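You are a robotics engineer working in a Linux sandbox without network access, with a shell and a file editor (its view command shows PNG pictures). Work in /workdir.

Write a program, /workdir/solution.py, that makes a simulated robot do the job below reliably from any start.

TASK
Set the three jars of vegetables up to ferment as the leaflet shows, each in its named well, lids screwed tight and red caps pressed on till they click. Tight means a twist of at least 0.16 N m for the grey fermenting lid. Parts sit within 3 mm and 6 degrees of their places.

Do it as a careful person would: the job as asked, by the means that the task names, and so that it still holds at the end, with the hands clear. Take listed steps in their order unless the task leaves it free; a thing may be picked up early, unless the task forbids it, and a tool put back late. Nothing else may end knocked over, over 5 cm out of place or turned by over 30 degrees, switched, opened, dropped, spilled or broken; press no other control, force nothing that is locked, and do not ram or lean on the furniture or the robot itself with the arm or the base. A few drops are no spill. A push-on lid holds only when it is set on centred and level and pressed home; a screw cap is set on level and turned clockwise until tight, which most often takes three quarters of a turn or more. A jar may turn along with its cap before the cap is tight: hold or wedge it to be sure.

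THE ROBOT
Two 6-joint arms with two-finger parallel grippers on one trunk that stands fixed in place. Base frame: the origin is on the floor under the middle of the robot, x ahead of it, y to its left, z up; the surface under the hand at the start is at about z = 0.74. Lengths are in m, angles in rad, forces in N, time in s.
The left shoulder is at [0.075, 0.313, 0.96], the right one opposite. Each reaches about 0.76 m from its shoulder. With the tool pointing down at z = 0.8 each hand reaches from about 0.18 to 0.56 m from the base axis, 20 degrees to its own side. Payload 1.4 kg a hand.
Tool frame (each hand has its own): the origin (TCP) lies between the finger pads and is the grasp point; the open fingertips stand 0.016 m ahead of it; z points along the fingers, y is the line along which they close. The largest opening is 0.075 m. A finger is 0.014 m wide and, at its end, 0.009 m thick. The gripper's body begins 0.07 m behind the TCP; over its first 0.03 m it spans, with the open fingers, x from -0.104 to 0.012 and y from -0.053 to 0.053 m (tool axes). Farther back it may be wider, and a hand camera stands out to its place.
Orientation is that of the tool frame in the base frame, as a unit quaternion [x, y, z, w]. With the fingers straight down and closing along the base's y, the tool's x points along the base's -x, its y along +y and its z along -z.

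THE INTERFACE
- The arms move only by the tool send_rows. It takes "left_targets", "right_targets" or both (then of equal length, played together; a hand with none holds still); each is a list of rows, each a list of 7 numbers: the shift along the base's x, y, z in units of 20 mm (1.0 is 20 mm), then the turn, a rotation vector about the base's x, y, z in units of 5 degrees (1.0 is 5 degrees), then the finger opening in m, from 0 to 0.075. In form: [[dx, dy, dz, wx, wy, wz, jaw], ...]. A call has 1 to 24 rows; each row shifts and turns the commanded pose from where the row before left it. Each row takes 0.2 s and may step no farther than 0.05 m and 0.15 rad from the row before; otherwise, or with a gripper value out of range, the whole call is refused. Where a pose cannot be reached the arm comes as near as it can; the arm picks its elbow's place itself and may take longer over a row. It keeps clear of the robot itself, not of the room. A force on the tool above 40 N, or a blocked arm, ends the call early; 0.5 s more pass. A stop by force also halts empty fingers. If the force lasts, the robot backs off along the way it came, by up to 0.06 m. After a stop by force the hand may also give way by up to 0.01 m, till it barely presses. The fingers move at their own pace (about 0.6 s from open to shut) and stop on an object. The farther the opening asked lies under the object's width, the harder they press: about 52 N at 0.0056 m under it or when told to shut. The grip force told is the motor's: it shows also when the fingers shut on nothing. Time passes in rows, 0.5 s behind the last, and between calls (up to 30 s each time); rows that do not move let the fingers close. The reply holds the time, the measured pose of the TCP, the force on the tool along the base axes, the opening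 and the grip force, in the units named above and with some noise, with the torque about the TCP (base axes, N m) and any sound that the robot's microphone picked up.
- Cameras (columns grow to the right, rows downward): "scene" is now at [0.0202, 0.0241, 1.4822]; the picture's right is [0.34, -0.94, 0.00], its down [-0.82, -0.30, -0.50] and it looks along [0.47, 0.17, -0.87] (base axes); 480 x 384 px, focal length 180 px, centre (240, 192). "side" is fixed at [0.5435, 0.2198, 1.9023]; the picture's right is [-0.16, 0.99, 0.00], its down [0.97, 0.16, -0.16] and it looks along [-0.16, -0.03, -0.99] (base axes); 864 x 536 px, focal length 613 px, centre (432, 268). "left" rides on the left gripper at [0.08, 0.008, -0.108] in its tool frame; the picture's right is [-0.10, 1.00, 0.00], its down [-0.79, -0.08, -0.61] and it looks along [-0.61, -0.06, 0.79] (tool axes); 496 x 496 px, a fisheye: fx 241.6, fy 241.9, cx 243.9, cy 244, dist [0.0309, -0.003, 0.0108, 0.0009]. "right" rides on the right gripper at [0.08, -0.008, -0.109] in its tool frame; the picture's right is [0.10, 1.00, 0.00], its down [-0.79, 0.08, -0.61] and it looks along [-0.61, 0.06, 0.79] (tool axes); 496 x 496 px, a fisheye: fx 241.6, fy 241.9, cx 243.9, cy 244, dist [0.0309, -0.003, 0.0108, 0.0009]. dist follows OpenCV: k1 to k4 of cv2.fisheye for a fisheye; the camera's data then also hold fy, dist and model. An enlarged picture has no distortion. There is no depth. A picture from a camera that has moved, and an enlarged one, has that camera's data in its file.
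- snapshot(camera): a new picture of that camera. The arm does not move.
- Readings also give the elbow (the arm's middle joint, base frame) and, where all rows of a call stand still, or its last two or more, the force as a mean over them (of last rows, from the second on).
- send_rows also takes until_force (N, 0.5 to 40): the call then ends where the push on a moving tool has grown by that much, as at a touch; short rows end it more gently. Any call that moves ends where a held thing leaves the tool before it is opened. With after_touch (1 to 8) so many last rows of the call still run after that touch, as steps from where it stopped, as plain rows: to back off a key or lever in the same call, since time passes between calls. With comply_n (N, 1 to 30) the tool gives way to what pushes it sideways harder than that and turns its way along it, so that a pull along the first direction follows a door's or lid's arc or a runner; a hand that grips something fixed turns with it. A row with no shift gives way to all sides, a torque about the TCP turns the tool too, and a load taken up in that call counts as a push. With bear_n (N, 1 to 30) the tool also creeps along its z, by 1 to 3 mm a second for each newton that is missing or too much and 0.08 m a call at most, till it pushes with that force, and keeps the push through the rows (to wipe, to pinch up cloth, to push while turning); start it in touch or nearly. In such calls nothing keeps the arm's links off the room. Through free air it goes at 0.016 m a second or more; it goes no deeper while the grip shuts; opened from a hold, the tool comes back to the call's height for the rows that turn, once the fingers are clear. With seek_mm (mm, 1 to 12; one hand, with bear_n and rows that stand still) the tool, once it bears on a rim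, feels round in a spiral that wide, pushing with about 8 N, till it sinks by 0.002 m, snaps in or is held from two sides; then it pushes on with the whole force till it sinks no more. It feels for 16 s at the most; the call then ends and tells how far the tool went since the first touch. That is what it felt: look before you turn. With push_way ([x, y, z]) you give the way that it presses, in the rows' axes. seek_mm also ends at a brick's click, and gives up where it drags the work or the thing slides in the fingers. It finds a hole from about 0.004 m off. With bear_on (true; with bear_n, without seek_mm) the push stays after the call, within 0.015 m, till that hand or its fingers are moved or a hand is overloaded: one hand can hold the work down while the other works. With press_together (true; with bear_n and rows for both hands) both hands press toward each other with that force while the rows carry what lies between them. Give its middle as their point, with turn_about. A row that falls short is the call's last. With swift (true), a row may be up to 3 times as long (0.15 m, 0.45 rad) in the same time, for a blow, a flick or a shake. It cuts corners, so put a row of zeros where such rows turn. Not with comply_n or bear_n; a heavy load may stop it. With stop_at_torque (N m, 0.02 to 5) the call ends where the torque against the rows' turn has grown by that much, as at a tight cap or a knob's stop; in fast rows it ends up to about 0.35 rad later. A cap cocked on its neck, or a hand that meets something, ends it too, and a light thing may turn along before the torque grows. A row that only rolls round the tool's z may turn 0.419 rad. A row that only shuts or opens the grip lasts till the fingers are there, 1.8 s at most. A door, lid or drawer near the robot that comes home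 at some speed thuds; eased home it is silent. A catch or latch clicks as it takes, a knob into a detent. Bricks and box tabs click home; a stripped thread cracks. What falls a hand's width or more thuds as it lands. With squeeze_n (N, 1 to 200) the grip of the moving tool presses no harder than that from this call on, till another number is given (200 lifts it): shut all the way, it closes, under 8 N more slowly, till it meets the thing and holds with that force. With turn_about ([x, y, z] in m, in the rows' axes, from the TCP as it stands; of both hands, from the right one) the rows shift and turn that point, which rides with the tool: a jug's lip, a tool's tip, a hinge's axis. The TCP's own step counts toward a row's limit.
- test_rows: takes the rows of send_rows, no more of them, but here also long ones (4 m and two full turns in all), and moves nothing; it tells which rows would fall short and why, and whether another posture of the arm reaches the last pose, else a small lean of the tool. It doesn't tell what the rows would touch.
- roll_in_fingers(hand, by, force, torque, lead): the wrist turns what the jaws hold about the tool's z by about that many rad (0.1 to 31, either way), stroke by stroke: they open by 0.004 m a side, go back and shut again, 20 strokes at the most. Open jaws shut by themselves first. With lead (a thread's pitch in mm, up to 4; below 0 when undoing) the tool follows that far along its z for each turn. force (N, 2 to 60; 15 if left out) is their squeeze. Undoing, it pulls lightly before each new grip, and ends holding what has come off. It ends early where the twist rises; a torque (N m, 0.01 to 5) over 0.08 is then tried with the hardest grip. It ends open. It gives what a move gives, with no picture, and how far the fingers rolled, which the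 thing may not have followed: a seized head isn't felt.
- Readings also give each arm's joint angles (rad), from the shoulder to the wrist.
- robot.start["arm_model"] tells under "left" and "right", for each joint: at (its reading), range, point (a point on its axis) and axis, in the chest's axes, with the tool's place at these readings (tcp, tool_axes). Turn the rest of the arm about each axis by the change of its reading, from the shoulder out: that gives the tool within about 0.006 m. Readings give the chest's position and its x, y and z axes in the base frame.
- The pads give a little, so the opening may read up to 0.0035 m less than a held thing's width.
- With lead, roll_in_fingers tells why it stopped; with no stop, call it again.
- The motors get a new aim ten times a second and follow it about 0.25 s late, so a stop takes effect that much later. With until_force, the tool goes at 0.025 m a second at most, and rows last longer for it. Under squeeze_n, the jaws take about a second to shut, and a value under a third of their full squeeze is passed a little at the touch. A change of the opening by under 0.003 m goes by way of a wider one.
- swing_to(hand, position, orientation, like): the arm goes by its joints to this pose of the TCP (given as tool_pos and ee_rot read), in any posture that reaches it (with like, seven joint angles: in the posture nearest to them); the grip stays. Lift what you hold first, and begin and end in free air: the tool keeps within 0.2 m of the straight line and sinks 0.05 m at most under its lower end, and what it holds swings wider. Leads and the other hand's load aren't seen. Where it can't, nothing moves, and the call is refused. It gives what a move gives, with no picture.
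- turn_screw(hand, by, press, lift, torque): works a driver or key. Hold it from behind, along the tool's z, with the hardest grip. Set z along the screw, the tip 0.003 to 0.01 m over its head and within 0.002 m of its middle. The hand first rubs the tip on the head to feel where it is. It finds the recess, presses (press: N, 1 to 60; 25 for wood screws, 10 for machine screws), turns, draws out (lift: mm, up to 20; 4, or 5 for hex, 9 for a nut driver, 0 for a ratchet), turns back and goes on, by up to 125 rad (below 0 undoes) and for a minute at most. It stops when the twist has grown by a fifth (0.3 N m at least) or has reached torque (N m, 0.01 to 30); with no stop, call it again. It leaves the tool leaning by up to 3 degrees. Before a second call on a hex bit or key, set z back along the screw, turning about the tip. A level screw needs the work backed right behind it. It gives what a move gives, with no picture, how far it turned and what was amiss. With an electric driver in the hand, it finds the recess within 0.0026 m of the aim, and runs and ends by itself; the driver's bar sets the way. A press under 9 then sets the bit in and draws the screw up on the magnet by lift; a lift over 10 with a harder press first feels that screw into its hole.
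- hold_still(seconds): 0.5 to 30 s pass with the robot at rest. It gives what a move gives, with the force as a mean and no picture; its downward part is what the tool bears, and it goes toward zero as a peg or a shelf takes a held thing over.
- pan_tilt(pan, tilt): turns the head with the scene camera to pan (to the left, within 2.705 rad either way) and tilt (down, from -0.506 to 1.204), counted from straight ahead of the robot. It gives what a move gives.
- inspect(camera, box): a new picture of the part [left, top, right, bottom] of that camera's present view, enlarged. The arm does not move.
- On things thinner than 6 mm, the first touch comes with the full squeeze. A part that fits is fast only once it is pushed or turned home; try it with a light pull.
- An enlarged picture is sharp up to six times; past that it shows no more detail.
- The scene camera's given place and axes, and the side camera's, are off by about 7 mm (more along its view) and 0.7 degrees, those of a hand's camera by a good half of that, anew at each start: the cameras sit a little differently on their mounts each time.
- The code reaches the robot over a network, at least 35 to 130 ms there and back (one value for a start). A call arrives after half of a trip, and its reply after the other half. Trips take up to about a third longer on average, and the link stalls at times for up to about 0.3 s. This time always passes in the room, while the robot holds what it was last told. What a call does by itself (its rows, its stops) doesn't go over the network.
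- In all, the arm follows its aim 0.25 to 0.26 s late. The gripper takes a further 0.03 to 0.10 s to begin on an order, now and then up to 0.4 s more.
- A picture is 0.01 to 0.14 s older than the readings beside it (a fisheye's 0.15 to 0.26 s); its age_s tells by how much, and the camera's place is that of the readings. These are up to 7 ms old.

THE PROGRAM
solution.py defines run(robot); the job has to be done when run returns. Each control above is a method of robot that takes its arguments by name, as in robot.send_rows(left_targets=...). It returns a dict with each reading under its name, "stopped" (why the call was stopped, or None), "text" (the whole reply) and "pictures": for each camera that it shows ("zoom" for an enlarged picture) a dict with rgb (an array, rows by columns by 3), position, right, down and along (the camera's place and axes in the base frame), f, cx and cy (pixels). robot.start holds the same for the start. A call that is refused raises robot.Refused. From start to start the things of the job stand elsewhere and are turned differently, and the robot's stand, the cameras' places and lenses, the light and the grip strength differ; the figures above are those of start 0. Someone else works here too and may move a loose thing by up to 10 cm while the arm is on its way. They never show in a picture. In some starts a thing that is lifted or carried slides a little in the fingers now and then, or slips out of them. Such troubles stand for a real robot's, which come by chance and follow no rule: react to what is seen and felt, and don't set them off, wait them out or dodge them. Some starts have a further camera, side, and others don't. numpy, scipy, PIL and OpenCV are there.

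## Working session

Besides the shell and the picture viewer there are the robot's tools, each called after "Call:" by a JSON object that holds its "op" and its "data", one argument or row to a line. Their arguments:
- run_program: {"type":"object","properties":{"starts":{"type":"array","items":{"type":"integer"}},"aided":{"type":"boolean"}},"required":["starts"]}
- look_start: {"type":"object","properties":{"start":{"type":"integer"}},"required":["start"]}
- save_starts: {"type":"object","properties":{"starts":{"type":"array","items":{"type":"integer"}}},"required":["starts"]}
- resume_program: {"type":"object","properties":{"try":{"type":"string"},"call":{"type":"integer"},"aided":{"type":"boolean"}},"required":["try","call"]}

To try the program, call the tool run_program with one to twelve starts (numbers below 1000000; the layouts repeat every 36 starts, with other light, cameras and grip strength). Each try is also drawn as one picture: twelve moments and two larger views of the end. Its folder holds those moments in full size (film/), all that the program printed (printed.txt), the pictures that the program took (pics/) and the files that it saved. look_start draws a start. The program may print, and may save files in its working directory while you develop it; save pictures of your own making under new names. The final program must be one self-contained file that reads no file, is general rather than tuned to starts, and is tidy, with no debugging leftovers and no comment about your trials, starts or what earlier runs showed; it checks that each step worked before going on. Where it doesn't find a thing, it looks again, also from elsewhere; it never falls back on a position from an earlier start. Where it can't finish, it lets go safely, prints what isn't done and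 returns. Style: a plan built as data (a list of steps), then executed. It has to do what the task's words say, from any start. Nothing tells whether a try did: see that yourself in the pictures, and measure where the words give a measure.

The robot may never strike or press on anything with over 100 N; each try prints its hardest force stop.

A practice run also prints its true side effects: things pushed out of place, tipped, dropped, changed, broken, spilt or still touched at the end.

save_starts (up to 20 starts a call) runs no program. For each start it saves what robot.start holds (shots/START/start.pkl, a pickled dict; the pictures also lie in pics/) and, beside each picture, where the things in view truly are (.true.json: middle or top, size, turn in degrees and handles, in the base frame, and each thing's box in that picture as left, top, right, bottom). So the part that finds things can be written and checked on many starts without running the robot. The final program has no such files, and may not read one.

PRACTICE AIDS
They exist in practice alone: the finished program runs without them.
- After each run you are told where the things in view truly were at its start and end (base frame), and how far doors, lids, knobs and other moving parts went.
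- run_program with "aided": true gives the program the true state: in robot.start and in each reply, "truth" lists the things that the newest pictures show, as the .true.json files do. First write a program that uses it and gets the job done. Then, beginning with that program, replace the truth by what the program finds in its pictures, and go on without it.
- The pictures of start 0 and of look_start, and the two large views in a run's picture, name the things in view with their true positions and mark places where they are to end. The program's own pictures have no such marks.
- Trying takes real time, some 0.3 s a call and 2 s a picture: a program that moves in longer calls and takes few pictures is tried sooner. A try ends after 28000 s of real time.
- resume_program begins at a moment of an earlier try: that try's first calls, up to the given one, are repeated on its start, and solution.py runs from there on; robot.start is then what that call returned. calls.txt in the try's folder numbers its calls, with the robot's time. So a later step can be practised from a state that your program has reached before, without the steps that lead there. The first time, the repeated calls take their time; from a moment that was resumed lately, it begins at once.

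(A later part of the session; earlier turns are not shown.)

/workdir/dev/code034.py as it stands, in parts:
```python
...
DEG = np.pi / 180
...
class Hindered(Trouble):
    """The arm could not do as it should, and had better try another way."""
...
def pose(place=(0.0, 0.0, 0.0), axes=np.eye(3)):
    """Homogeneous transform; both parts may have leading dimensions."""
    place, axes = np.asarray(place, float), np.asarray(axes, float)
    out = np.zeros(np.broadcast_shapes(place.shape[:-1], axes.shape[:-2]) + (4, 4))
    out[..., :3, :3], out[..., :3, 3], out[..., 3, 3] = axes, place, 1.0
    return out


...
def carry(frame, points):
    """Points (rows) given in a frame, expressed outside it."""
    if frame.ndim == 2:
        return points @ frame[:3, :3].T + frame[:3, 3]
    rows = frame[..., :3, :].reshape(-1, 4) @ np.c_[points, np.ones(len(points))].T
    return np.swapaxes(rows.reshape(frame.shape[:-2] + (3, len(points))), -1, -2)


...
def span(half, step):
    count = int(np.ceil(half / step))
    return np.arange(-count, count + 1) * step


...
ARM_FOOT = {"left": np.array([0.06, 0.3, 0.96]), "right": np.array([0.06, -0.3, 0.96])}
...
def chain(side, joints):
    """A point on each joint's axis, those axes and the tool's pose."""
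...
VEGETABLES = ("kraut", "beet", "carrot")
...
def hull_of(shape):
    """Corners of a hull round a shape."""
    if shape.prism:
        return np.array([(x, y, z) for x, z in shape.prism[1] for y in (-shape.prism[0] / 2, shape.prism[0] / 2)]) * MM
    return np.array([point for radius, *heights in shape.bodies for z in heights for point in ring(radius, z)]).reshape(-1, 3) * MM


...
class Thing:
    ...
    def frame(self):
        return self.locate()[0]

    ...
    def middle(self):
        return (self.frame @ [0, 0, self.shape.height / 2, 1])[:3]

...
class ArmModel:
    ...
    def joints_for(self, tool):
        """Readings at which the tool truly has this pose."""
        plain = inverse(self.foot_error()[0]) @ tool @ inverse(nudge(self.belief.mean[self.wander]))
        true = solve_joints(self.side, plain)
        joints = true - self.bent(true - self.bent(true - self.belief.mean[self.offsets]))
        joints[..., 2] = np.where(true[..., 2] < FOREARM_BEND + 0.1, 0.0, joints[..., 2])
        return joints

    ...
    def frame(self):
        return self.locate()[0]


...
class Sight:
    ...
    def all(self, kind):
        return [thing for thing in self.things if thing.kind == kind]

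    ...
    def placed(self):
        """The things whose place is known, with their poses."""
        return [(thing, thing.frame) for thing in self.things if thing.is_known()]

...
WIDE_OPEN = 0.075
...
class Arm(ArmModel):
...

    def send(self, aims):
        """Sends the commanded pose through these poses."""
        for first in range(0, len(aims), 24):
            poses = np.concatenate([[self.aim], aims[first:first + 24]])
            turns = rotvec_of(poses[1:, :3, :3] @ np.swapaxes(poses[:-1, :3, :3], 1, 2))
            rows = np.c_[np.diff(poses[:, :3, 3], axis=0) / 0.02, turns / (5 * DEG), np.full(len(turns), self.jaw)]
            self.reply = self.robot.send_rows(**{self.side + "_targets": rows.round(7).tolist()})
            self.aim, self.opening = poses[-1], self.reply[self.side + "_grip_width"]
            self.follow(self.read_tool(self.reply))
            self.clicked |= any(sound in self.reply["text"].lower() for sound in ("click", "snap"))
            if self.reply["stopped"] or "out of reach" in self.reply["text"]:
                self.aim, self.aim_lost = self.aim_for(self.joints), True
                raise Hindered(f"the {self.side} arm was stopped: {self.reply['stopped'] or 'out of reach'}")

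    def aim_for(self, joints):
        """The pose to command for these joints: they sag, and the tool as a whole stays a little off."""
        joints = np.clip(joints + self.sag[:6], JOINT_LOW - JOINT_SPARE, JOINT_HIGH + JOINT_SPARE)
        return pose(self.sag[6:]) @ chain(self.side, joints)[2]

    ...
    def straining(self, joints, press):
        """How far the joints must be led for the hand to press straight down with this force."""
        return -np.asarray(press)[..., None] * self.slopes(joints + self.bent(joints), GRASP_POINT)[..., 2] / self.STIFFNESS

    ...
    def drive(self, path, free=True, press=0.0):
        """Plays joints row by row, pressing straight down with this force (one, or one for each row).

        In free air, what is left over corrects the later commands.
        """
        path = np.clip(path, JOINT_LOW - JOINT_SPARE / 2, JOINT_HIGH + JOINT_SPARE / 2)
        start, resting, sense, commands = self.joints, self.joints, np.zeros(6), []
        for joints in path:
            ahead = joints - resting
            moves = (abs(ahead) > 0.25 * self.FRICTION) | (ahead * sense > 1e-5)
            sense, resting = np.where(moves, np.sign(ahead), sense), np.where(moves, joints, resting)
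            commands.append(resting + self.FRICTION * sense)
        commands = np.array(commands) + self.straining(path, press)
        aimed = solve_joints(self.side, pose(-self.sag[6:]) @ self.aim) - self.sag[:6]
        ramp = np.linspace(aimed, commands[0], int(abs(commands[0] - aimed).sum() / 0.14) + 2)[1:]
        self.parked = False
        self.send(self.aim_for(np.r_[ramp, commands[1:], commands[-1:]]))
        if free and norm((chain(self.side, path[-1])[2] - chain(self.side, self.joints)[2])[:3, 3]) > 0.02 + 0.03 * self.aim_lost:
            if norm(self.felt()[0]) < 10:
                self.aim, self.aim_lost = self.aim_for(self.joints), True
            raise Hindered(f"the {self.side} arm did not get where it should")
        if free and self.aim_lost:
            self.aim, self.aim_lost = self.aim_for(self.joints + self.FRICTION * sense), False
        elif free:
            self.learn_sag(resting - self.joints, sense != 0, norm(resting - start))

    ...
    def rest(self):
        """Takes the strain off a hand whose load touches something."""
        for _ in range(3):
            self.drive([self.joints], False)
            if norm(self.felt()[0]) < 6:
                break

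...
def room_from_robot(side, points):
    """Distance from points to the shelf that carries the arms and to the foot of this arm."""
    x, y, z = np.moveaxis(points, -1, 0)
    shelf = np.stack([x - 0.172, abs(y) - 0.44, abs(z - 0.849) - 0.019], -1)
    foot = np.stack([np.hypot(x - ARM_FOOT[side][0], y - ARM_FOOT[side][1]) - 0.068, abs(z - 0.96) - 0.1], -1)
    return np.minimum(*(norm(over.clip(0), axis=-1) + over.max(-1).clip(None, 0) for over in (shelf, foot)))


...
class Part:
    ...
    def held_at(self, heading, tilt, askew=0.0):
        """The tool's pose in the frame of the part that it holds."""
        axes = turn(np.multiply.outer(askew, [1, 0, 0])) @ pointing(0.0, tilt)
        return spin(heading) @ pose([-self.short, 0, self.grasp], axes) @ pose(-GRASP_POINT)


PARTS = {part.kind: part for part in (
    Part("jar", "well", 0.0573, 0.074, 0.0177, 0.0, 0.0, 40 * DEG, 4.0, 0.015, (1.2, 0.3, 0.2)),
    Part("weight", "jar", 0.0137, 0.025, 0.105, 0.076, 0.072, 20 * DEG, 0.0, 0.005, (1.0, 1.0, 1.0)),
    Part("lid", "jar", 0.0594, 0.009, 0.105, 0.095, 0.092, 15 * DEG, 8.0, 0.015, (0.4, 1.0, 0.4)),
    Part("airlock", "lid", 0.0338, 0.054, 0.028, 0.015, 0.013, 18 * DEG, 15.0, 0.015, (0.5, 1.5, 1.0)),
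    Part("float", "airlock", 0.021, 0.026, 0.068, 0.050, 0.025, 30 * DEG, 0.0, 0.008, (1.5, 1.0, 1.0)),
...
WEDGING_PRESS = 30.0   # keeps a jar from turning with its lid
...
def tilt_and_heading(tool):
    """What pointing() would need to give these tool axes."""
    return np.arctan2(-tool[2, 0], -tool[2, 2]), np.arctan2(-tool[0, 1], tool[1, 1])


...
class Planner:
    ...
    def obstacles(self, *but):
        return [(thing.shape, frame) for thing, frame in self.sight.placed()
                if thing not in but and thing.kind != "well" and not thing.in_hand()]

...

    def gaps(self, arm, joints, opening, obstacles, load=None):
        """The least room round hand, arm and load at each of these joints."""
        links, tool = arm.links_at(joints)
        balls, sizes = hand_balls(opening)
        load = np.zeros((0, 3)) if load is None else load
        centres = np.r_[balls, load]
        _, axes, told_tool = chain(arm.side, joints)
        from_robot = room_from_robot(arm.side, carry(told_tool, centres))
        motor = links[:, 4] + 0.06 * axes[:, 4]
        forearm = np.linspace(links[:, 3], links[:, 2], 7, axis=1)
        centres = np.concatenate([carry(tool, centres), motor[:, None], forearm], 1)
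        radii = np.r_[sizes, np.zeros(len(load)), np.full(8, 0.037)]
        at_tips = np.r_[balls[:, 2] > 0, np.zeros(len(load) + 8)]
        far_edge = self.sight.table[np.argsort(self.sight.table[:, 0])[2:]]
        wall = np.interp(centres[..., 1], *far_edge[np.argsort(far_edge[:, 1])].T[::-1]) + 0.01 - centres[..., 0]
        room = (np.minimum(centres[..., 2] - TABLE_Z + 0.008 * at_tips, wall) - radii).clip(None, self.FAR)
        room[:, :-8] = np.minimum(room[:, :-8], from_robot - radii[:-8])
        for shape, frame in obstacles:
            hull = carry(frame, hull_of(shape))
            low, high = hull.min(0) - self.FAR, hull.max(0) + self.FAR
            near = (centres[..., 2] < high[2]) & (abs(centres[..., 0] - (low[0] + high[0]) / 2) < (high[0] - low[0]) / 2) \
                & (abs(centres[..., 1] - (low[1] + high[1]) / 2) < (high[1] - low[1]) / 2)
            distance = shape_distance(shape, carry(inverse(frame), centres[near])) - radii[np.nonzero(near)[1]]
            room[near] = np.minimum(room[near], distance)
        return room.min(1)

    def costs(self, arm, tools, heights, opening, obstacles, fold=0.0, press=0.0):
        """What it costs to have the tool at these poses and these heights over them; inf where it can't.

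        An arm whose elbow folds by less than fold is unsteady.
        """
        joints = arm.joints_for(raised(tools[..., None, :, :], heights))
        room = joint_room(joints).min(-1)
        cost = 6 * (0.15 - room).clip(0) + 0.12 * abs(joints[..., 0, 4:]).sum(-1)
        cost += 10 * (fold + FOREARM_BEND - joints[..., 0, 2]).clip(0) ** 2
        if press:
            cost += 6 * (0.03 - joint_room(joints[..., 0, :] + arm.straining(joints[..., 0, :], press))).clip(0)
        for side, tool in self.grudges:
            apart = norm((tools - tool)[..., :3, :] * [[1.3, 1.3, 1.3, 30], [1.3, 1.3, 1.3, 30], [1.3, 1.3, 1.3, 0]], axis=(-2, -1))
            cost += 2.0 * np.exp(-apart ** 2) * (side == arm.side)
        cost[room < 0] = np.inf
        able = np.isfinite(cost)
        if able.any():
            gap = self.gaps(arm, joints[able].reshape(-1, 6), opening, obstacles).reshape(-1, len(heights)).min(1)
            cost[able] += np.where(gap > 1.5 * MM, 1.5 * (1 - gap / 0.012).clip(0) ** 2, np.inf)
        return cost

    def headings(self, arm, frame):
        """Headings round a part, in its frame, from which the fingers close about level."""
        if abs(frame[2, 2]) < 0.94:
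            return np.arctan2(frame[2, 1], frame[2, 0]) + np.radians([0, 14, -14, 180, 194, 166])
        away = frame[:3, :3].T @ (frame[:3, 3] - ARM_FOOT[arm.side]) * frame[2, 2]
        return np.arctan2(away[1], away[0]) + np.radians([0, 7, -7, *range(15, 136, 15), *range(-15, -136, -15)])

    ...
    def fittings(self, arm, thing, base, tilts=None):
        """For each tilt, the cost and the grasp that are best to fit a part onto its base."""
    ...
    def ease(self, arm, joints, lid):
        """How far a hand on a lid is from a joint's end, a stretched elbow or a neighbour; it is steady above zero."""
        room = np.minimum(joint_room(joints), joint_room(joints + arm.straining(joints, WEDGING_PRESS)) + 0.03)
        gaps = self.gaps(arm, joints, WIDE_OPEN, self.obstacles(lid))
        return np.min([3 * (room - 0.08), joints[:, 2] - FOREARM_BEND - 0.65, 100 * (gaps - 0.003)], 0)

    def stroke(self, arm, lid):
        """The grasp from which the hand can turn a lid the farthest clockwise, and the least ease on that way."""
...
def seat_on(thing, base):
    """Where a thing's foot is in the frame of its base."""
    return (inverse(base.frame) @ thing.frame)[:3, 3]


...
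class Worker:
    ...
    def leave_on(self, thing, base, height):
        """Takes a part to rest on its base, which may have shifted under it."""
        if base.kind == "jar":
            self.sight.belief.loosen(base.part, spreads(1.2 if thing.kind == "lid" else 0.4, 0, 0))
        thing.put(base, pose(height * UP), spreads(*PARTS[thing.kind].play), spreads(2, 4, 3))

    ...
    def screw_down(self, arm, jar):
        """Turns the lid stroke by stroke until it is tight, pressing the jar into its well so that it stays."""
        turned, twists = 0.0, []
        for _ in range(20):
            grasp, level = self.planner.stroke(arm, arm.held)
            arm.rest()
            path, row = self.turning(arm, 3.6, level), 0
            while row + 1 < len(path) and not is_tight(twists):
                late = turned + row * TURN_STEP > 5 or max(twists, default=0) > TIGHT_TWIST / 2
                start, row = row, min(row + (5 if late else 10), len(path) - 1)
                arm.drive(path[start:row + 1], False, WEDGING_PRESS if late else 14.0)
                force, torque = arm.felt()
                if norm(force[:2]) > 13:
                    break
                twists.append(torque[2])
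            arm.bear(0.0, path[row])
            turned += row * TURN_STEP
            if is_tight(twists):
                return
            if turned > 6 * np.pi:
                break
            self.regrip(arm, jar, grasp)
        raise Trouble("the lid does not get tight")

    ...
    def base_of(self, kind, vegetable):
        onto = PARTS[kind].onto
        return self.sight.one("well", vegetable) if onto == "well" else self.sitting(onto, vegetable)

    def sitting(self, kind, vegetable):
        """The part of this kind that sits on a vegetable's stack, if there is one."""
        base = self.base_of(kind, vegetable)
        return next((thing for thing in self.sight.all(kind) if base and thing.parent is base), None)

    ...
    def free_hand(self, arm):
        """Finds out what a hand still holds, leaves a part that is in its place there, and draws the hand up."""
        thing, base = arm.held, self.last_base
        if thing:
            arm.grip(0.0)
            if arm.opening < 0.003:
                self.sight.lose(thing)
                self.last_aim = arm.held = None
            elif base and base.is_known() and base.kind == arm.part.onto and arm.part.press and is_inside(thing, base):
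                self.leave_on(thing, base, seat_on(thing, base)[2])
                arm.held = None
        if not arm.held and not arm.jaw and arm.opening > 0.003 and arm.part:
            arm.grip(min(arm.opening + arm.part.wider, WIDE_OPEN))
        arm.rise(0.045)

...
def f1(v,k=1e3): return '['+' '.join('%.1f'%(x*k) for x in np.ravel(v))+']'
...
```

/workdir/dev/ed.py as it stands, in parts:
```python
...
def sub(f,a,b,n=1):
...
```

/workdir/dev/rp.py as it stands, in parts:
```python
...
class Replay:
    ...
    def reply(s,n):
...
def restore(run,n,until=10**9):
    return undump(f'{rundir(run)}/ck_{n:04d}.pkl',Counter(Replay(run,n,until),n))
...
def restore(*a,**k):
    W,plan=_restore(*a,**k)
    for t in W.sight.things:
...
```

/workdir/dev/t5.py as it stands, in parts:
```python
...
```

```bash
cd /workdir/dev && cp -r src src_034 && cat ed.py && cat > /tmp/e.py <<'EOF'
from ed import *
sub('60','''    def gaps(self, arm, joints, opening, obstacles, load=None):
        """The least room round hand, arm and load at each of these joints."""''','''    def gaps(self, arm, joints, opening, obstacles, load=None, press=0.0):
        """The least room round hand, arm and load at each of these joints; the robot must be clear of the command, too."""''')
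sub('60','''        _, axes, told_tool = chain(arm.side, joints)
        from_robot = room_from_robot(arm.side, carry(told_tool, centres))
        motor = links[:, 4] + 0.06 * axes[:, 4]
''','''        commands = [joints, joints + arm.straining(joints, press)] if press else [joints]
        from_robot = room_from_robot(arm.side, carry(chain(arm.side, np.array(commands))[2], centres)).min(0) - 0.005
        motor = links[:, 4] + 0.06 * chain(arm.side, joints)[1][:, 4]
''')
sub('60','''gap = self.gaps(arm, joints[able].reshape(-1, 6), opening, obstacles).reshape''','''gap = self.gaps(arm, joints[able].reshape(-1, 6), opening, obstacles, press=press).reshape''')
sub('60','''gaps = self.gaps(arm, joints, WIDE_OPEN, self.obstacles(lid))''','''gaps = self.gaps(arm, joints, WIDE_OPEN, self.obstacles(lid), press=WEDGING_PRESS)''')
sub('50','''    def send(self, aims):
        """Sends the commanded pose through these poses."""''','''    def send(self, aims, press=0.0):
        """Sends the commanded pose through these poses, which press so hard."""''')
sub('50','''                self.aim, self.aim_lost = self.aim_for(self.joints), True
                raise Hindered(f"the {self.side} arm was stopped''','''                strain = self.straining(self.joints, 0.0 if self.reply["stopped"] else press)
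                self.aim, self.aim_lost = self.aim_for(self.joints + strain), True
                raise Hindered(f"the {self.side} arm was stopped''')
sub('50','''commands[1:], commands[-1:]]))''','''commands[1:], commands[-1:]]), np.mean(press))''')
sub('70','''                self.leave_on(thing, base, seat_on(thing, base)[2])
                arm.held = None
''','''                arm.rest()
                self.leave_on(thing, base, seat_on(thing, base)[2])
                arm.held = None
''')
EOF
PYTHONPATH=. python /tmp/e.py; cat > w4.py <<'EOF'
from t5 import *
for a in sys.argv[1:]:
    run,n=a.split(':');W,plan=restore(run,int(n));P=W.planner
    for v in VEGETABLES:
      for kind in PARTS:
        base=W.base_of(kind,v);t=W.sight.all(kind)[0]
        if not base: continue
        o=[]
        for arm in W.arms.values():
            c,g=P.fittings(arm,t,base);o.append('%s %.2f tilt %.0f'%(arm.side,c.min(),PARTS[kind].tilts[c.argmin()]))
        print(v,kind,o)
    lid=W.sitting('lid','kraut');arm=W.arms['left']
    g,level=P.stroke(arm,lid);print('stroke',f1(tilt_and_heading(g),1/DEG),level)
    away=lid.frame[:3,3]-ARM_FOOT[arm.side];headings=np.arctan2(away[1],away[0])-span(100*DEG,10*DEG);tilts=np.radians([8,14,20,26,32])
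    grasps=PARTS['lid'].held_at(headings[None],tilts[:,None])
    print(P.ease(arm,arm.joints_for(pose(lid.frame[:3,3])@grasps).reshape(-1,6),lid).reshape(len(tilts),-1).round(1))
EOF
python w4.py 034_start29:204; CODE=code034.py python w4.py 034_start29:204
```

```text
import glob
def sub(f,a,b,n=1):
    f=glob.glob('/workdir/dev/src/'+f+'*')[0];s=open(f).read();assert s.count(a)>=1,('missing',f,a);assert n==0 or s.count(a)==n,('count',s.count(a),a);open(f,'w').write(s.replace(a,b))
def cut(f,a,b,new):
    """replace from the start of a up to the start of b"""
    f=glob.glob('/workdir/dev/src/'+f+'*')[0];s=open(f).read();assert s.count(a)==1,('count',s.count(a),a);i=s.index(a);j=s.index(b,i+1) if b else len(s);open(f,'w').write(s[:i]+new+s[j:])
kraut jar ['left 0.74 tilt 15', 'right 1.42 tilt 45']
kraut weight ['left 1.24 tilt 15', 'right 3.74 tilt 45']
kraut lid ['left 0.35 tilt 15', 'right 4.76 tilt 45']
kraut airlock ['left 0.16 tilt 15', 'right 4.09 tilt 45']
beet jar ['left 0.57 tilt 10', 'right 0.67 tilt 30']
beet weight ['left 0.15 tilt 15', 'right 0.94 tilt 30']
beet lid ['left 0.01 tilt 15', 'right 1.24 tilt 30']
carrot jar ['left 0.65 tilt 10', 'right 0.44 tilt 15']
carrot weight ['left 0.15 tilt 15', 'right 0.25 tilt 20']
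carrot lid ['left 0.01 tilt 15', 'right 0.16 tilt 20']
stroke [8.0 97.2] 0.0
[[ 0.5  0.5  0.5  0.5  0.5  0.5  0.5  0.5  0.5  0.6  0.6  0.6  0.6  0.6  0.6  0.6  0.6  0.5  0.5  0.5  0.5]
 [ 0.5  0.5  0.5  0.5  0.5  0.5  0.5  0.5  0.2 -1.  -1.6 -1.3 -0.3  0.6  0.6  0.6  0.6  0.5  0.5  0.5  0.5]
 [ 0.2  0.5  0.5  0.5  0.5  0.5  0.5  0.5 -1.4 -3.  -3.7 -3.3 -1.9  0.   0.6  0.6  0.5  0.5  0.5  0.5  0.4]
 [-0.2  0.4  0.5  0.5  0.5  0.5  0.3 -0.3 -2.7 -4.8 -5.9 -5.2 -3.4 -1.  -0.2  0.1  0.5  0.5  0.5  0.5  0. ]
 [-0.5  0.1  0.5  0.5  0.3 -0.3 -0.8 -1.1 -3.8 -6.2 -7.8 -6.8 -4.4 -1.8 -1.3 -0.7  0.   0.5  0.5  0.3 -0.3]]
kraut jar ['left 0.74 tilt 15', 'right 1.42 tilt 45']
kraut weight ['left 1.24 tilt 15', 'right 3.74 tilt 45']
kraut lid ['left 0.35 tilt 15', 'right 4.76 tilt 45']
kraut airlock ['left 0.16 tilt 15', 'right 4.09 tilt 45']
beet jar ['left 0.57 tilt 10', 'right 0.67 tilt 30']
beet weight ['left 0.15 tilt 15', 'right 0.94 tilt 30']
beet lid ['left 0.01 tilt 15', 'right 1.24 tilt 30']
carrot jar ['left 0.65 tilt 10', 'right 0.44 tilt 15']
carrot weight ['left 0.15 tilt 15', 'right 0.25 tilt 20']
carrot lid ['left 0.01 tilt 15', 'right 0.16 tilt 20']
stroke [14.0 97.2] 0.0
[[ 0.5  0.5  0.5  0.5  0.5  0.5  0.5  0.5  0.5  0.6  0.6  0.6  0.6  0.6  0.6  0.6  0.6  0.5  0.5  0.5  0.5]
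 [ 0.5  0.5  0.5  0.5  0.5  0.5  0.5  0.5  0.5  0.5  0.   0.3  0.6  0.6  0.6  0.6  0.6  0.5  0.5  0.5  0.5]
 [ 0.2  0.5  0.5  0.5  0.5  0.5  0.5  0.5  0.5 -0.4 -1.  -0.7  0.4  0.6  0.6  0.6  0.5  0.5  0.5  0.5  0.4]
 [-0.2  0.4  0.5  0.5  0.5  0.5  0.5  0.5  0.3 -1.3 -2.  -1.6 -0.3  0.6  0.6  0.6  0.5  0.5  0.5  0.5  0. ]
 [-0.5  0.1  0.5  0.5  0.5  0.5  0.5  0.4 -0.1 -1.9 -2.8 -2.4 -0.8  0.3  0.5  0.5  0.5  0.5  0.5  0.3 -0.3]]
```

```bash
cd /workdir/dev && cat t5.py; cat > w5.py <<'EOF'
from t5 import *
import matplotlib;matplotlib.use('Agg');import matplotlib.pyplot as plt
from scipy.spatial import ConvexHull
fig,axs=plt.subplots(1,len(sys.argv)-1,figsize=(7*(len(sys.argv)-1),8),squeeze=False)
for a,ax in zip(sys.argv[1:],axs[0]):
    run,n=a.split(':');W,plan=restore(run,int(n))
    for t,F in W.sight.placed():
        if t.kind=='well': continue
        h=carry(F,hull_of(t.shape))[:,:2];h=h[ConvexHull(h).vertices];ax.fill(-h[:,1],h[:,0],alpha=.4);ax.text(-t.middle[1],t.middle[0],t.kind[:3],fontsize=8)
        if t.kind in('airlock','rack','leaflet'): print(t.kind,f1(t.middle),f1(F[:3,2],1),f1(F[:3,1],1))
    T=W.sight.table;ax.plot(-T[[0,1,2,3,0],1],T[[0,1,2,3,0],0]);print(f1(T))
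    for f in ARM_FOOT.values():
        for r in(.67,.74): th=np.linspace(-1.5,1.5);ax.plot(-(f[1]+r*np.sin(th)),f[0]+r*np.cos(th),'k:',lw=.5)
    ax.set_aspect('equal');ax.set_xlim(-.3,.5);ax.set_ylim(.2,.95);ax.set_title(a)
plt.tight_layout();plt.savefig('m.png',dpi=80)
EOF
python w5.py 033_start9:13 033_start22:13 033_start22:486
```

```text
import rp,sys
from rp import *
def show(m): return m and f'{m.thing.kind} {m.arm.side} cost {m.cost:.2f} at{f1(m.thing.middle)} drags {m.part.drags} short {m.part.short} low {m.part.low} yz {(m.thing.frame@m.grasp)[2,1]:.2f} tilt {np.arccos(-(m.thing.frame@m.grasp)[2,2])/DEG:.0f} to {m.place is not None and f1(m.place[:3,3])} j {f1(m.arm.joints_for(m.thing.frame@m.grasp),1)}'
if __name__=='__main__':
  for a in sys.argv[1:]:
    run,i=a.split(':');W,_=restore(run,checkpoints(run)[int(i)]);t0=time.time()
    for t in W.sight.things:
        m=t.is_loose() and W.planner.way_out(t)
        if m or t.is_loose() and is_far(t): print(a,t.kind,show(m))
    print('%.0f s'%(time.time()-t0))Traceback (most recent call last):
  File "/workdir/dev/w5.py", line 2, in <module>
    import matplotlib;matplotlib.use('Agg');import matplotlib.pyplot as plt
    ^^^^^^^^^^^^^^^^^
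ModuleNotFoundError: No module named 'matplotlib'
```

```bash
cd /workdir/dev && cat > w5.py <<'EOF'
from t5 import *
ims=[]
for a in sys.argv[1:]:
    run,n=a.split(':');W,plan=restore(run,int(n));im=np.full((560,560,3),255,np.uint8)
    px=lambda p:np.c_[(.2-np.atleast_2d(p)[:,1])*800,(.95-np.atleast_2d(p)[:,0])*800].astype(np.int32)
    for t,F in W.sight.placed():
        if t.kind=='well': continue
        h=cv2.convexHull(px(carry(F,hull_of(t.shape))));cv2.polylines(im,[h],True,(200,0,0));cv2.putText(im,t.kind[:3],tuple(map(int,px(t.middle)[0])),0,.4,(0,0,0))
        if t.kind in('airlock','rack','leaflet'): print(t.kind,f1(t.middle),f1(F[:3,2],1),f1(F[:3,1],1))
    T=W.sight.table;cv2.polylines(im,[px(T)],True,(0,0,0));print(f1(T))
    for f in ARM_FOOT.values():
        for r in(.67,.74): cv2.circle(im,tuple(map(int,px(f)[0])),int(r*800),(0,160,0))
    ims.append(im)
cv2.imwrite('m.png',np.hstack(ims))
EOF
python w5.py 033_start9:13 033_start22:13 033_start22:486
```

```text
leaflet [706.5 110.6 872.5] [0.0 -0.0 1.0] [-0.0 1.0 0.0]
rack [638.6 -199.3 748.5] [-0.0 -0.0 1.0] [0.0 1.0 0.0]
airlock [806.0 -186.7 774.0] [0.0 0.0 1.0] [-0.0 1.0 -0.0]
airlock [585.3 -402.9 774.0] [0.0 -0.0 1.0] [0.0 1.0 0.0]
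airlock [615.6 144.0 774.0] [0.0 0.0 1.0] [-0.0 1.0 -0.0]
[345.0 -475.0 895.0 -475.0 895.0 695.0 345.0 695.0]Traceback (most recent call last):
  File "/workdir/dev/w5.py", line 4, in <module>
    run,n=a.split(':');W,plan=restore(run,int(n));im=np.full((560,560,3),255,np.uint8)
                              ~~~~~~~^^^^^^^^^^^^
  File "/workdir/dev/rp.py", line 46, in restore
    W,plan=_restore(*a,**k)
           ~~~~~~~~^^^^^^^^
  File "/workdir/dev/rp.py", line 33, in restore
    return undump(f'{rundir(run)}/ck_{n:04d}.pkl',Counter(Replay(run,n,until),n))
  File "/workdir/dev/harness.py", line 39, in undump
    u=pickle.Unpickler(open(f,'rb'));u.persistent_load=lambda i:robot if i=='robot' else globals()[i[4:]];return u.load()
                       ~~~~^^^^^^^^
FileNotFoundError: [Errno 2] No such file or directory: '/workdir/runs/033_start22/ck_0013.pkl'
```

View /workdir/dev/m.png

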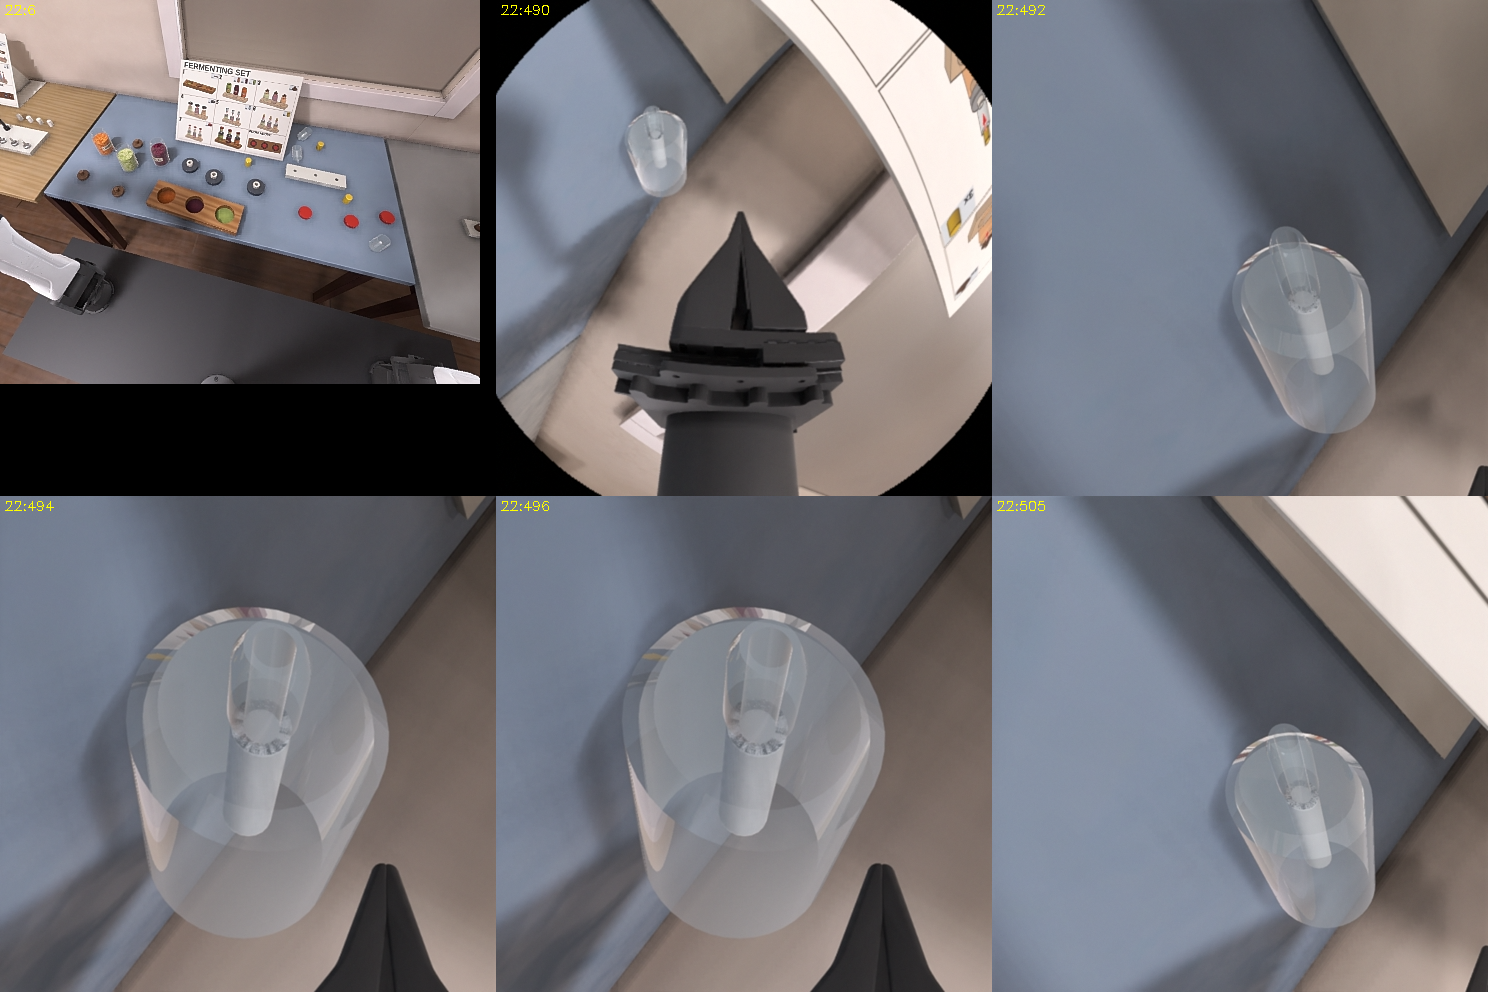

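```bash
cd /workdir/dev && ls ../runs/033_start22/ck* | head -5;  ls ../runs/033_start58/ck* | head -3; ls -d ../runs/*_start9 ../runs/*_start45 ../runs/*_start22 ../runs/*_start58; python w5.py 033_start9:13 033_start22:$(ls ../runs/033_start22/ck* | sed -n 2p | grep -o '[0-9]*.pkl' | cut -d. -f1) 033_start22:486
```

```text
../runs/033_start22/ck_0000.pkl
../runs/033_start22/ck_0061.pkl
../runs/033_start22/ck_0078.pkl
../runs/033_start22/ck_0103.pkl
../runs/033_start22/ck_0126.pkl
../runs/033_start58/ck_0000.pkl
../runs/033_start58/ck_0058.pkl
../runs/033_start58/ck_0068.pkl
../runs/008_start9
../runs/010_start9
../runs/021_start9
../runs/022_start9
../runs/023_start9
../runs/031_start22
../runs/032_start22
../runs/032_start9
../runs/033_start22
../runs/033_start45
../runs/033_start58
../runs/033_start9
leaflet [706.5 110.6 872.5] [0.0 -0.0 1.0] [-0.0 1.0 0.0]
rack [638.6 -199.3 748.5] [-0.0 -0.0 1.0] [0.0 1.0 0.0]
airlock [806.0 -186.7 774.0] [0.0 0.0 1.0] [-0.0 1.0 -0.0]
airlock [585.3 -402.9 774.0] [0.0 -0.0 1.0] [0.0 1.0 0.0]
airlock [615.6 144.0 774.0] [0.0 0.0 1.0] [-0.0 1.0 -0.0]
[345.0 -475.0 895.0 -475.0 895.0 695.0 345.0 695.0]
leaflet [633.4 120.3 872.6] [0.0 -0.0 1.0] [0.0 1.0 0.0]
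rack [584.6 -205.4 748.5] [-0.0 0.0 1.0] [0.0 1.0 -0.0]
airlock [766.9 -159.3 757.2] [0.8 -0.5 0.0] [0.5 0.8 0.0]
airlock [660.8 -139.3 757.5] [1.0 0.1 0.0] [-0.1 1.0 0.0]
airlock [374.5 -372.1 774.0] [0.0 0.0 1.0] [-0.0 1.0 -0.0]
[295.0 -485.0 845.0 -485.0 845.0 685.0 295.0 685.0]
leaflet [632.2 119.4 872.6] [0.0 -0.0 1.0] [0.0 1.0 0.0]
rack [582.4 -205.8 748.5] [-0.0 0.0 1.0] [0.0 1.0 -0.0]
airlock [744.0 -147.2 757.2] [0.8 -0.5 0.0] [0.5 0.8 0.0]
airlock [367.6 170.2 888.9] [0.0 0.0 1.0] [0.1 1.0 -0.0]
airlock [358.7 71.1 889.5] [0.0 0.0 1.0] [0.1 1.0 -0.0]
[295.0 -485.0 845.0 -485.0 845.0 685.0 295.0 685.0]
```

View /workdir/dev/m.png

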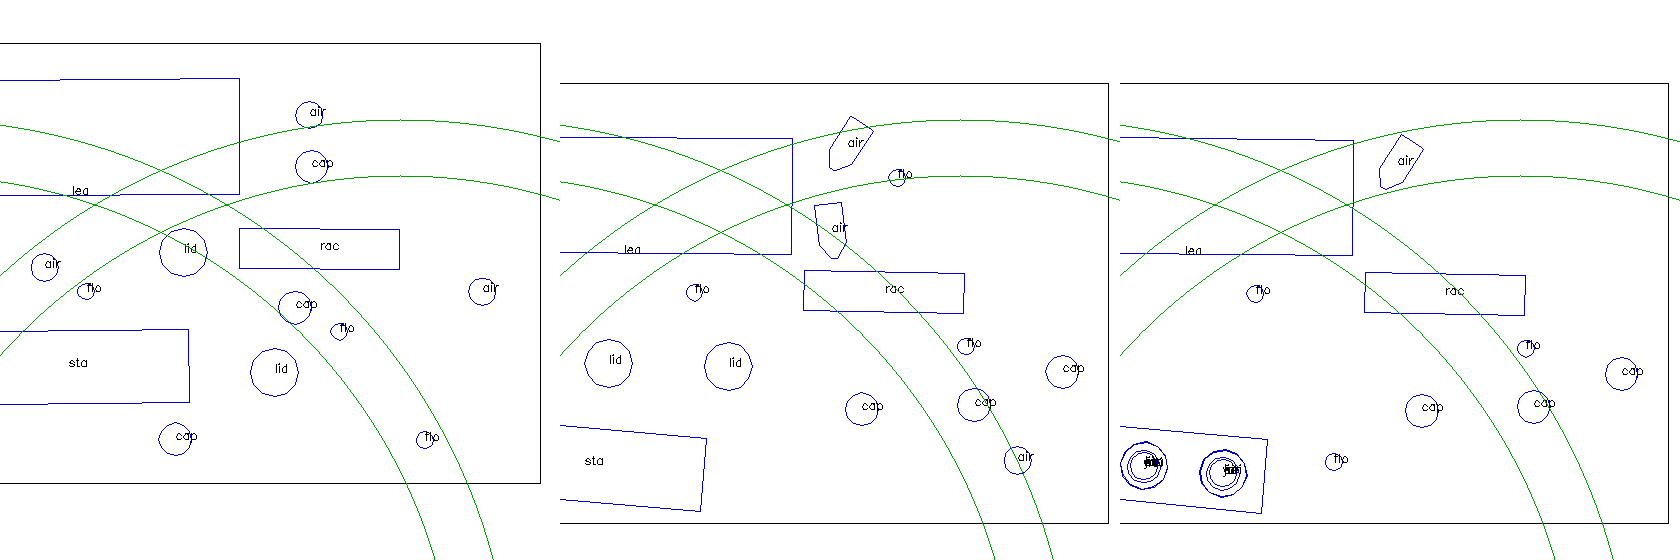

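```bash
cd /workdir/runs && grep -n -E "^(STEP|PICK|DRAG|TROUBLE|HAND)|grip|LOSE|FOUND air" 033_start22/log.txt | grep -v -E "PRINT" | awk '/STEP airlock/{p=1} p' | cut -c1-190 | head -90
```

```text
399:STEP airlock for the kraut  try 0 call 399 cpu 97 wall 841
400:PICK airlock right at[372.7 -370.5 774.0] cost 0.38 tilt 20 short 0.0 place False
407:  grip 407 (0.0,) -> 32.5 f 56.2 moved[0.4 0.2 0.3]
421:  grip 422 (0.048799999999999996,) -> 48.5 f 0.2 moved[-0.3 -0.5 0.0]
424:STEP airlock for the beet  try 0 call 424 cpu 102 wall 883
425:HANDOVER airlock
426:PICK airlock right at[659.5 -139.3 757.3] cost 3.20 tilt 133 short 0.0 place False
435:  grip 434 (0.0,) -> 32.2 f 56.8 moved[-0.6 -0.1 -0.7]
449:  grip 449 (0.0,) -> 32.0 f 56.6 moved[0.1 -0.2 -0.2]
450:  grip 450 (0.0538,) -> 54.2 f 0.1 moved[-0.4 -1.1 1.1]
452:HANDED
460:  grip 462 (0.0538,) -> 53.8 f 0.1 moved[1.9 0.8 0.1]
463:PICK airlock left at[504.1 368.3 774.0] cost 0.02 tilt 15 short 0.0 place False
470:  grip 471 (0.0,) -> 32.3 f 56.8 moved[-0.1 0.2 -0.1]
483:  grip 484 (0.048799999999999996,) -> 49.0 f 0.0 moved[0.0 0.1 0.0]
486:STEP airlock for the carrot  try 0 call 486 cpu 118 wall 1023
487:DRAG airlock right at[744.0 -147.2 757.2] cost 7.30 way [-25.2 16.3 0.0]
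505:DRAGGED to [720.2 -133.4 757.4]
506:TROUBLE Trouble('no airlock is within reach') at ['fit:2335', 'fetch:2327']
508:STEP airlock for the carrot (recover) try 1 call 504 cpu 125 wall 1064
519:STEP airlock for the carrot  try 1 call 515 cpu 128 wall 1081
520:TROUBLE Trouble('no airlock is within reach') at ['fit:2335', 'fetch:2327']
522:STEP airlock for the carrot (recover) try 2 call 515 cpu 128 wall 1081
531:STEP airlock for the carrot  try 2 call 523 cpu 132 wall 1092
532:TROUBLE Trouble('no airlock is within reach') at ['fit:2335', 'fetch:2327']
534:STEP airlock for the carrot (recover) try 3 call 523 cpu 132 wall 1092
543:STEP airlock for the carrot  try 3 call 531 cpu 136 wall 1104
544:TROUBLE Trouble('no airlock is within reach') at ['fit:2335', 'fetch:2327']
546:STEP airlock for the carrot (recover) try 4 call 531 cpu 136 wall 1105
555:STEP airlock for the carrot  try 4 call 539 cpu 139 wall 1113
556:TROUBLE Trouble('no airlock is within reach') at ['fit:2335', 'fetch:2327']
558:STEP airlock for the carrot (recover) try 5 call 539 cpu 139 wall 1114
567:STEP airlock for the carrot  try 5 call 547 cpu 143 wall 1125
568:TROUBLE Trouble('no airlock is within reach') at ['fit:2335', 'fetch:2327']
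570:STEP airlock for the carrot (recover) try 6 call 547 cpu 144 wall 1126
579:STEP airlock for the carrot  try 6 call 555 cpu 148 wall 1138
580:TROUBLE Trouble('no airlock is within reach') at ['fit:2335', 'fetch:2327']
582:STEP airlock for the carrot (recover) try 7 call 555 cpu 148 wall 1138
591:STEP airlock for the carrot  try 7 call 563 cpu 151 wall 1148
592:TROUBLE Trouble('no airlock is within reach') at ['fit:2335', 'fetch:2327']
594:STEP float for the kraut (recover) try 0 call 563 cpu 151 wall 1148
603:STEP float for the kraut  try 0 call 571 cpu 155 wall 1158
604:PICK float left at[371.6 -67.4 755.0] cost 0.14 tilt 15 short 0.0 place False
612:  grip 580 (0.0,) -> 19.6 f 56.9 moved[0.7 0.4 0.4]
623:  grip 591 (0.029,) -> 28.9 f 0.1 moved[0.8 0.6 -0.1]
626:STEP float for the beet  try 0 call 593 cpu 162 wall 1211
627:PICK float left at[581.4 30.8 754.8] cost 0.52 tilt 30 short 0.0 place False
634:  grip 600 (0.0,) -> 19.5 f 57.3 moved[-0.8 -1.1 -0.5]
652:  grip 618 (0.029,) -> 28.7 f 0.0 moved[0.4 0.5 0.1]
655:STEP cap for the kraut  try 0 call 620 cpu 167 wall 1267
656:PICK cap right at[441.1 -317.1 745.9] cost 0.39 tilt 25 short 0.0 place False
668:  grip 633 (0.0,) -> 39.2 f 56.9 moved[0.8 0.1 0.3]
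691:  grip 656 (0.0558,) -> 56.2 f 0.1 moved[0.2 -0.8 -0.2]
694:STEP cap for the beet  try 0 call 658 cpu 174 wall 1349
695:PICK cap right at[435.5 -177.4 745.8] cost 1.07 tilt 10 short 0.0 place ('[415.0 -80.0 740.0]', '[0.0 0.0 1.0]')
702:  grip 665 (0.0,) -> 39.3 f 56.7 moved[1.5 0.4 0.3]
709:  grip 672 (0.06080000000000001,) -> 60.5 f 0.1 moved[-0.5 1.1 0.6]
712:PICK cap left at[415.2 -79.0 746.1] cost 0.03 tilt 15 short 0.0 place False
719:  grip 683 (0.0,) -> 39.4 f 56.8 moved[0.7 -0.3 0.4]
732:  grip 696 (0.0558,) -> 55.3 f 0.1 moved[0.3 0.1 0.3]
735:STEP look round  try 0 call 698 cpu 186 wall 1443
```

```bash
cd /workdir/runs && grep -n -B12 -A10 -E "PICK airlock right at\[7" 033_start58/log.txt | cut -c1-190 | head -80; sed -n 1,200p 033_start9/log.txt | grep -A22 "PICK airlock" | cut -c1-190 | head -50
```

```text
39-  drv 36 l n18 at[85.8 624.8 1016.7] miss[0.3 1.0 -1.9] F[0.3 -2.9 -1.9] Tz 0.03 w 75.1  
40-  drv 37 r n18 at[380.8 -340.9 931.9] miss[0.0 2.3 -1.3] F[-2.3 0.4 -1.5] Tz -0.04 w 75.1  
41-  look 38 cap:1.00[-2.4 2.6 -2.5] cap:1.00 flo:1.00 cap:1.00 lid:0.83 air:0.70 
42-  drv 43 r n18 at[96.3 -628.7 1029.8] miss[-2.6 -1.2 3.6] F[-0.3 1.0 -0.1] Tz 0.02 w 75.1  
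43-  drv 45 l n29 at[586.3 151.8 903.3] miss[-2.1 -1.3 -0.5] F[-3.9 1.8 -0.9] Tz -0.04 w 75.1  
44-  look 46 flo:0.99 lid:0.93 
45-  drv 52 l n29 at[86.1 626.6 1019.2] miss[-0.2 1.5 0.9] F[0.8 2.3 0.4] Tz 0.03 w 75.1  
46-  drv 54 r n28 at[591.2 -141.9 902.0] miss[-1.7 1.7 -1.7] F[-4.6 -1.7 0.0] Tz 0.00 w 75.1  
47-  look 55 flo:0.99 flo:0.99 
48-  FOUND airlock [659.5 -126.7 757.2] lean 90 [1.0 0.1 0.0] share 0.64 [0.5 7.3 0.2]
49-  FOUND airlock [765.3 -146.0 757.3] lean 90 [0.8 -0.5 0.0] share 0.70 [0.3 8.0 0.3]
50-STEP make room  try 0 call 58 cpu 34 wall 140
51:PICK airlock right at[765.3 -146.0 757.3] cost 8.13 tilt 132 short 0.0 place False
52-  drv 59 r n17 at[734.8 -136.5 818.9] miss[-0.1 -2.7 0.7] F[-5.8 -2.2 0.3] Tz 0.03 w 57.9  
53-  look 60 flo:0.99 air:0.77 air:0.66 
54-  look 61 air:0.73[1.8 -0.0 -0.5]  air-true[1.4 8.7 0.2] lean 90.0/90
55-  RESTS 62 airlock False now 296@90/0.76 | -72@0/0.14 331@90/0.76 true tilt 90
56-  drv 63 r n7 at[736.2 -130.3 775.2] miss[0.2 2.6 10.1] F[-7.0 -1.6 15.1] Tz 0.04 w 57.9  
57-  look 64 air:0.58[0.1 0.0 -1.7]  air-true[1.5 8.6 0.2] lean 90.0/90
58-  drv 65 r n4 at[737.7 -129.8 776.0] miss[1.7 3.2 12.7] F[-8.0 -1.8 24.5] Tz 0.28 w 57.9  
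59-  drv 66 r n4 at[737.2 -129.3 773.6] miss[1.1 3.8 10.3] F[-5.1 -1.6 27.3] Tz 0.24 w 57.9  
60-  drv 67 r n3 at[737.1 -127.8 771.7] miss[1.0 5.5 8.4] F[-7.2 -3.3 29.0] Tz 0.44 w 57.9  
61-  grip 68 (0.0,) -> 0.0 f 43.6 moved[0.1 -0.2 -0.2]
PICK airlock right at[801.4 -187.5 774.0] cost 4.39 tilt 72 short 0.005 place ('[480.0 305.0 740.0]', '[0.0 0.0 1.0]')
  drv 64 r n39 at[787.2 -193.4 844.5] miss[-0.4 1.7 -1.3] F[-3.5 -0.2 0.6] Tz -0.07 w 53.6  
  look 65 air:0.76 air:0.62 
  look 66 air:0.79[-0.9 -0.4 -0.9]  air-true[4.5 -5.3 0.0] lean 0.1/0
  drv 67 r n1 at[789.9 -195.8 847.1] miss[1.4 -0.2 1.7] F[-6.0 -0.8 1.8] Tz -0.04 w 53.6  
  drv 68 r n6 at[789.2 -195.9 807.9] miss[0.7 -0.3 0.5] F[-6.1 -0.6 1.3] Tz -0.01 w 53.6  
  look 69 air:0.71[-0.1 1.5 -1.0]  air-true[4.6 -5.2 0.0] lean 0.1/0
  drv 70 r n1 at[789.8 -195.7 807.2] miss[1.2 -0.4 1.7] F[-6.0 -0.5 3.5] Tz -0.04 w 53.6  
  drv 71 r n1 at[788.4 -195.0 804.7] miss[-0.3 0.3 -0.8] F[3.3 -0.6 -2.2] Tz 0.01 w 53.6  
  grip 72 (0.0,) -> 0.0 f 40.7 moved[1.8 0.8 4.9]
TROUBLE Hindered('the fingers shut to 0.0000 m on the airlock') at ['make_room:2205', 'relocate:2109', 'pick:2081', 'take_up:2118']
PRINT make room: the fingers shut to 0.0000 m on the airlock
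STEP make room (recover) try 1 call 72 cpu 21 wall 150
  drv 73 r n6 at[791.1 -194.7 852.9] miss[0.8 -0.6 -1.6] F[4.6 0.5 -1.6] Tz 0.02 w 0.0  
  drv 76 r n48 at[96.3 -618.8 1017.6] miss[-0.5 -0.7 -0.7] F[1.0 -2.3 1.0] Tz 0.01 w 0.0  
  look 78 lea:0.98[-0.1 -0.1 0.5] sta:0.94[7.5 12.3 0.0] rac:0.96[0.2 -0.1 0.0]  sta-true[3.9 -3.6 -0.1] lean 0.0/0
  look 84 rac:0.94 cap:0.93 cap:0.98 flo:1.00 flo:1.00 lid:0.87 lid:0.96 air:0.73 
  look 84 lea:0.95 sta:0.91 rac:0.83 wel:0.98 wel:1.00 wel:0.97 jar:0.82 jar:0.77 cap:0.96 cap:0.99 flo:0.99 wei:0.75 wei:0.89 lid:0.89 air:0.83 
  look 84 sta:0.99 jar:0.84 jar:0.84 jar:0.82 wei:0.82 wei:0.84 wei:0.86 lid:0.87 
  look 84 lea:1.00 rac:0.97 cap:0.94 flo:1.00 lid:0.93 air:MISS air:0.77 
  look 84 lea:0.84 sta:0.95 rac:0.96 wel:1.00 wel:1.00 flo:0.99 wei:0.79 lid:0.91 air:0.85 
  look 84 lea:1.00 jar:0.83 jar:0.81 jar:0.86 wei:0.82 lid:0.89 
  LOSE airlock [801.5 -188.2 774.0]
```

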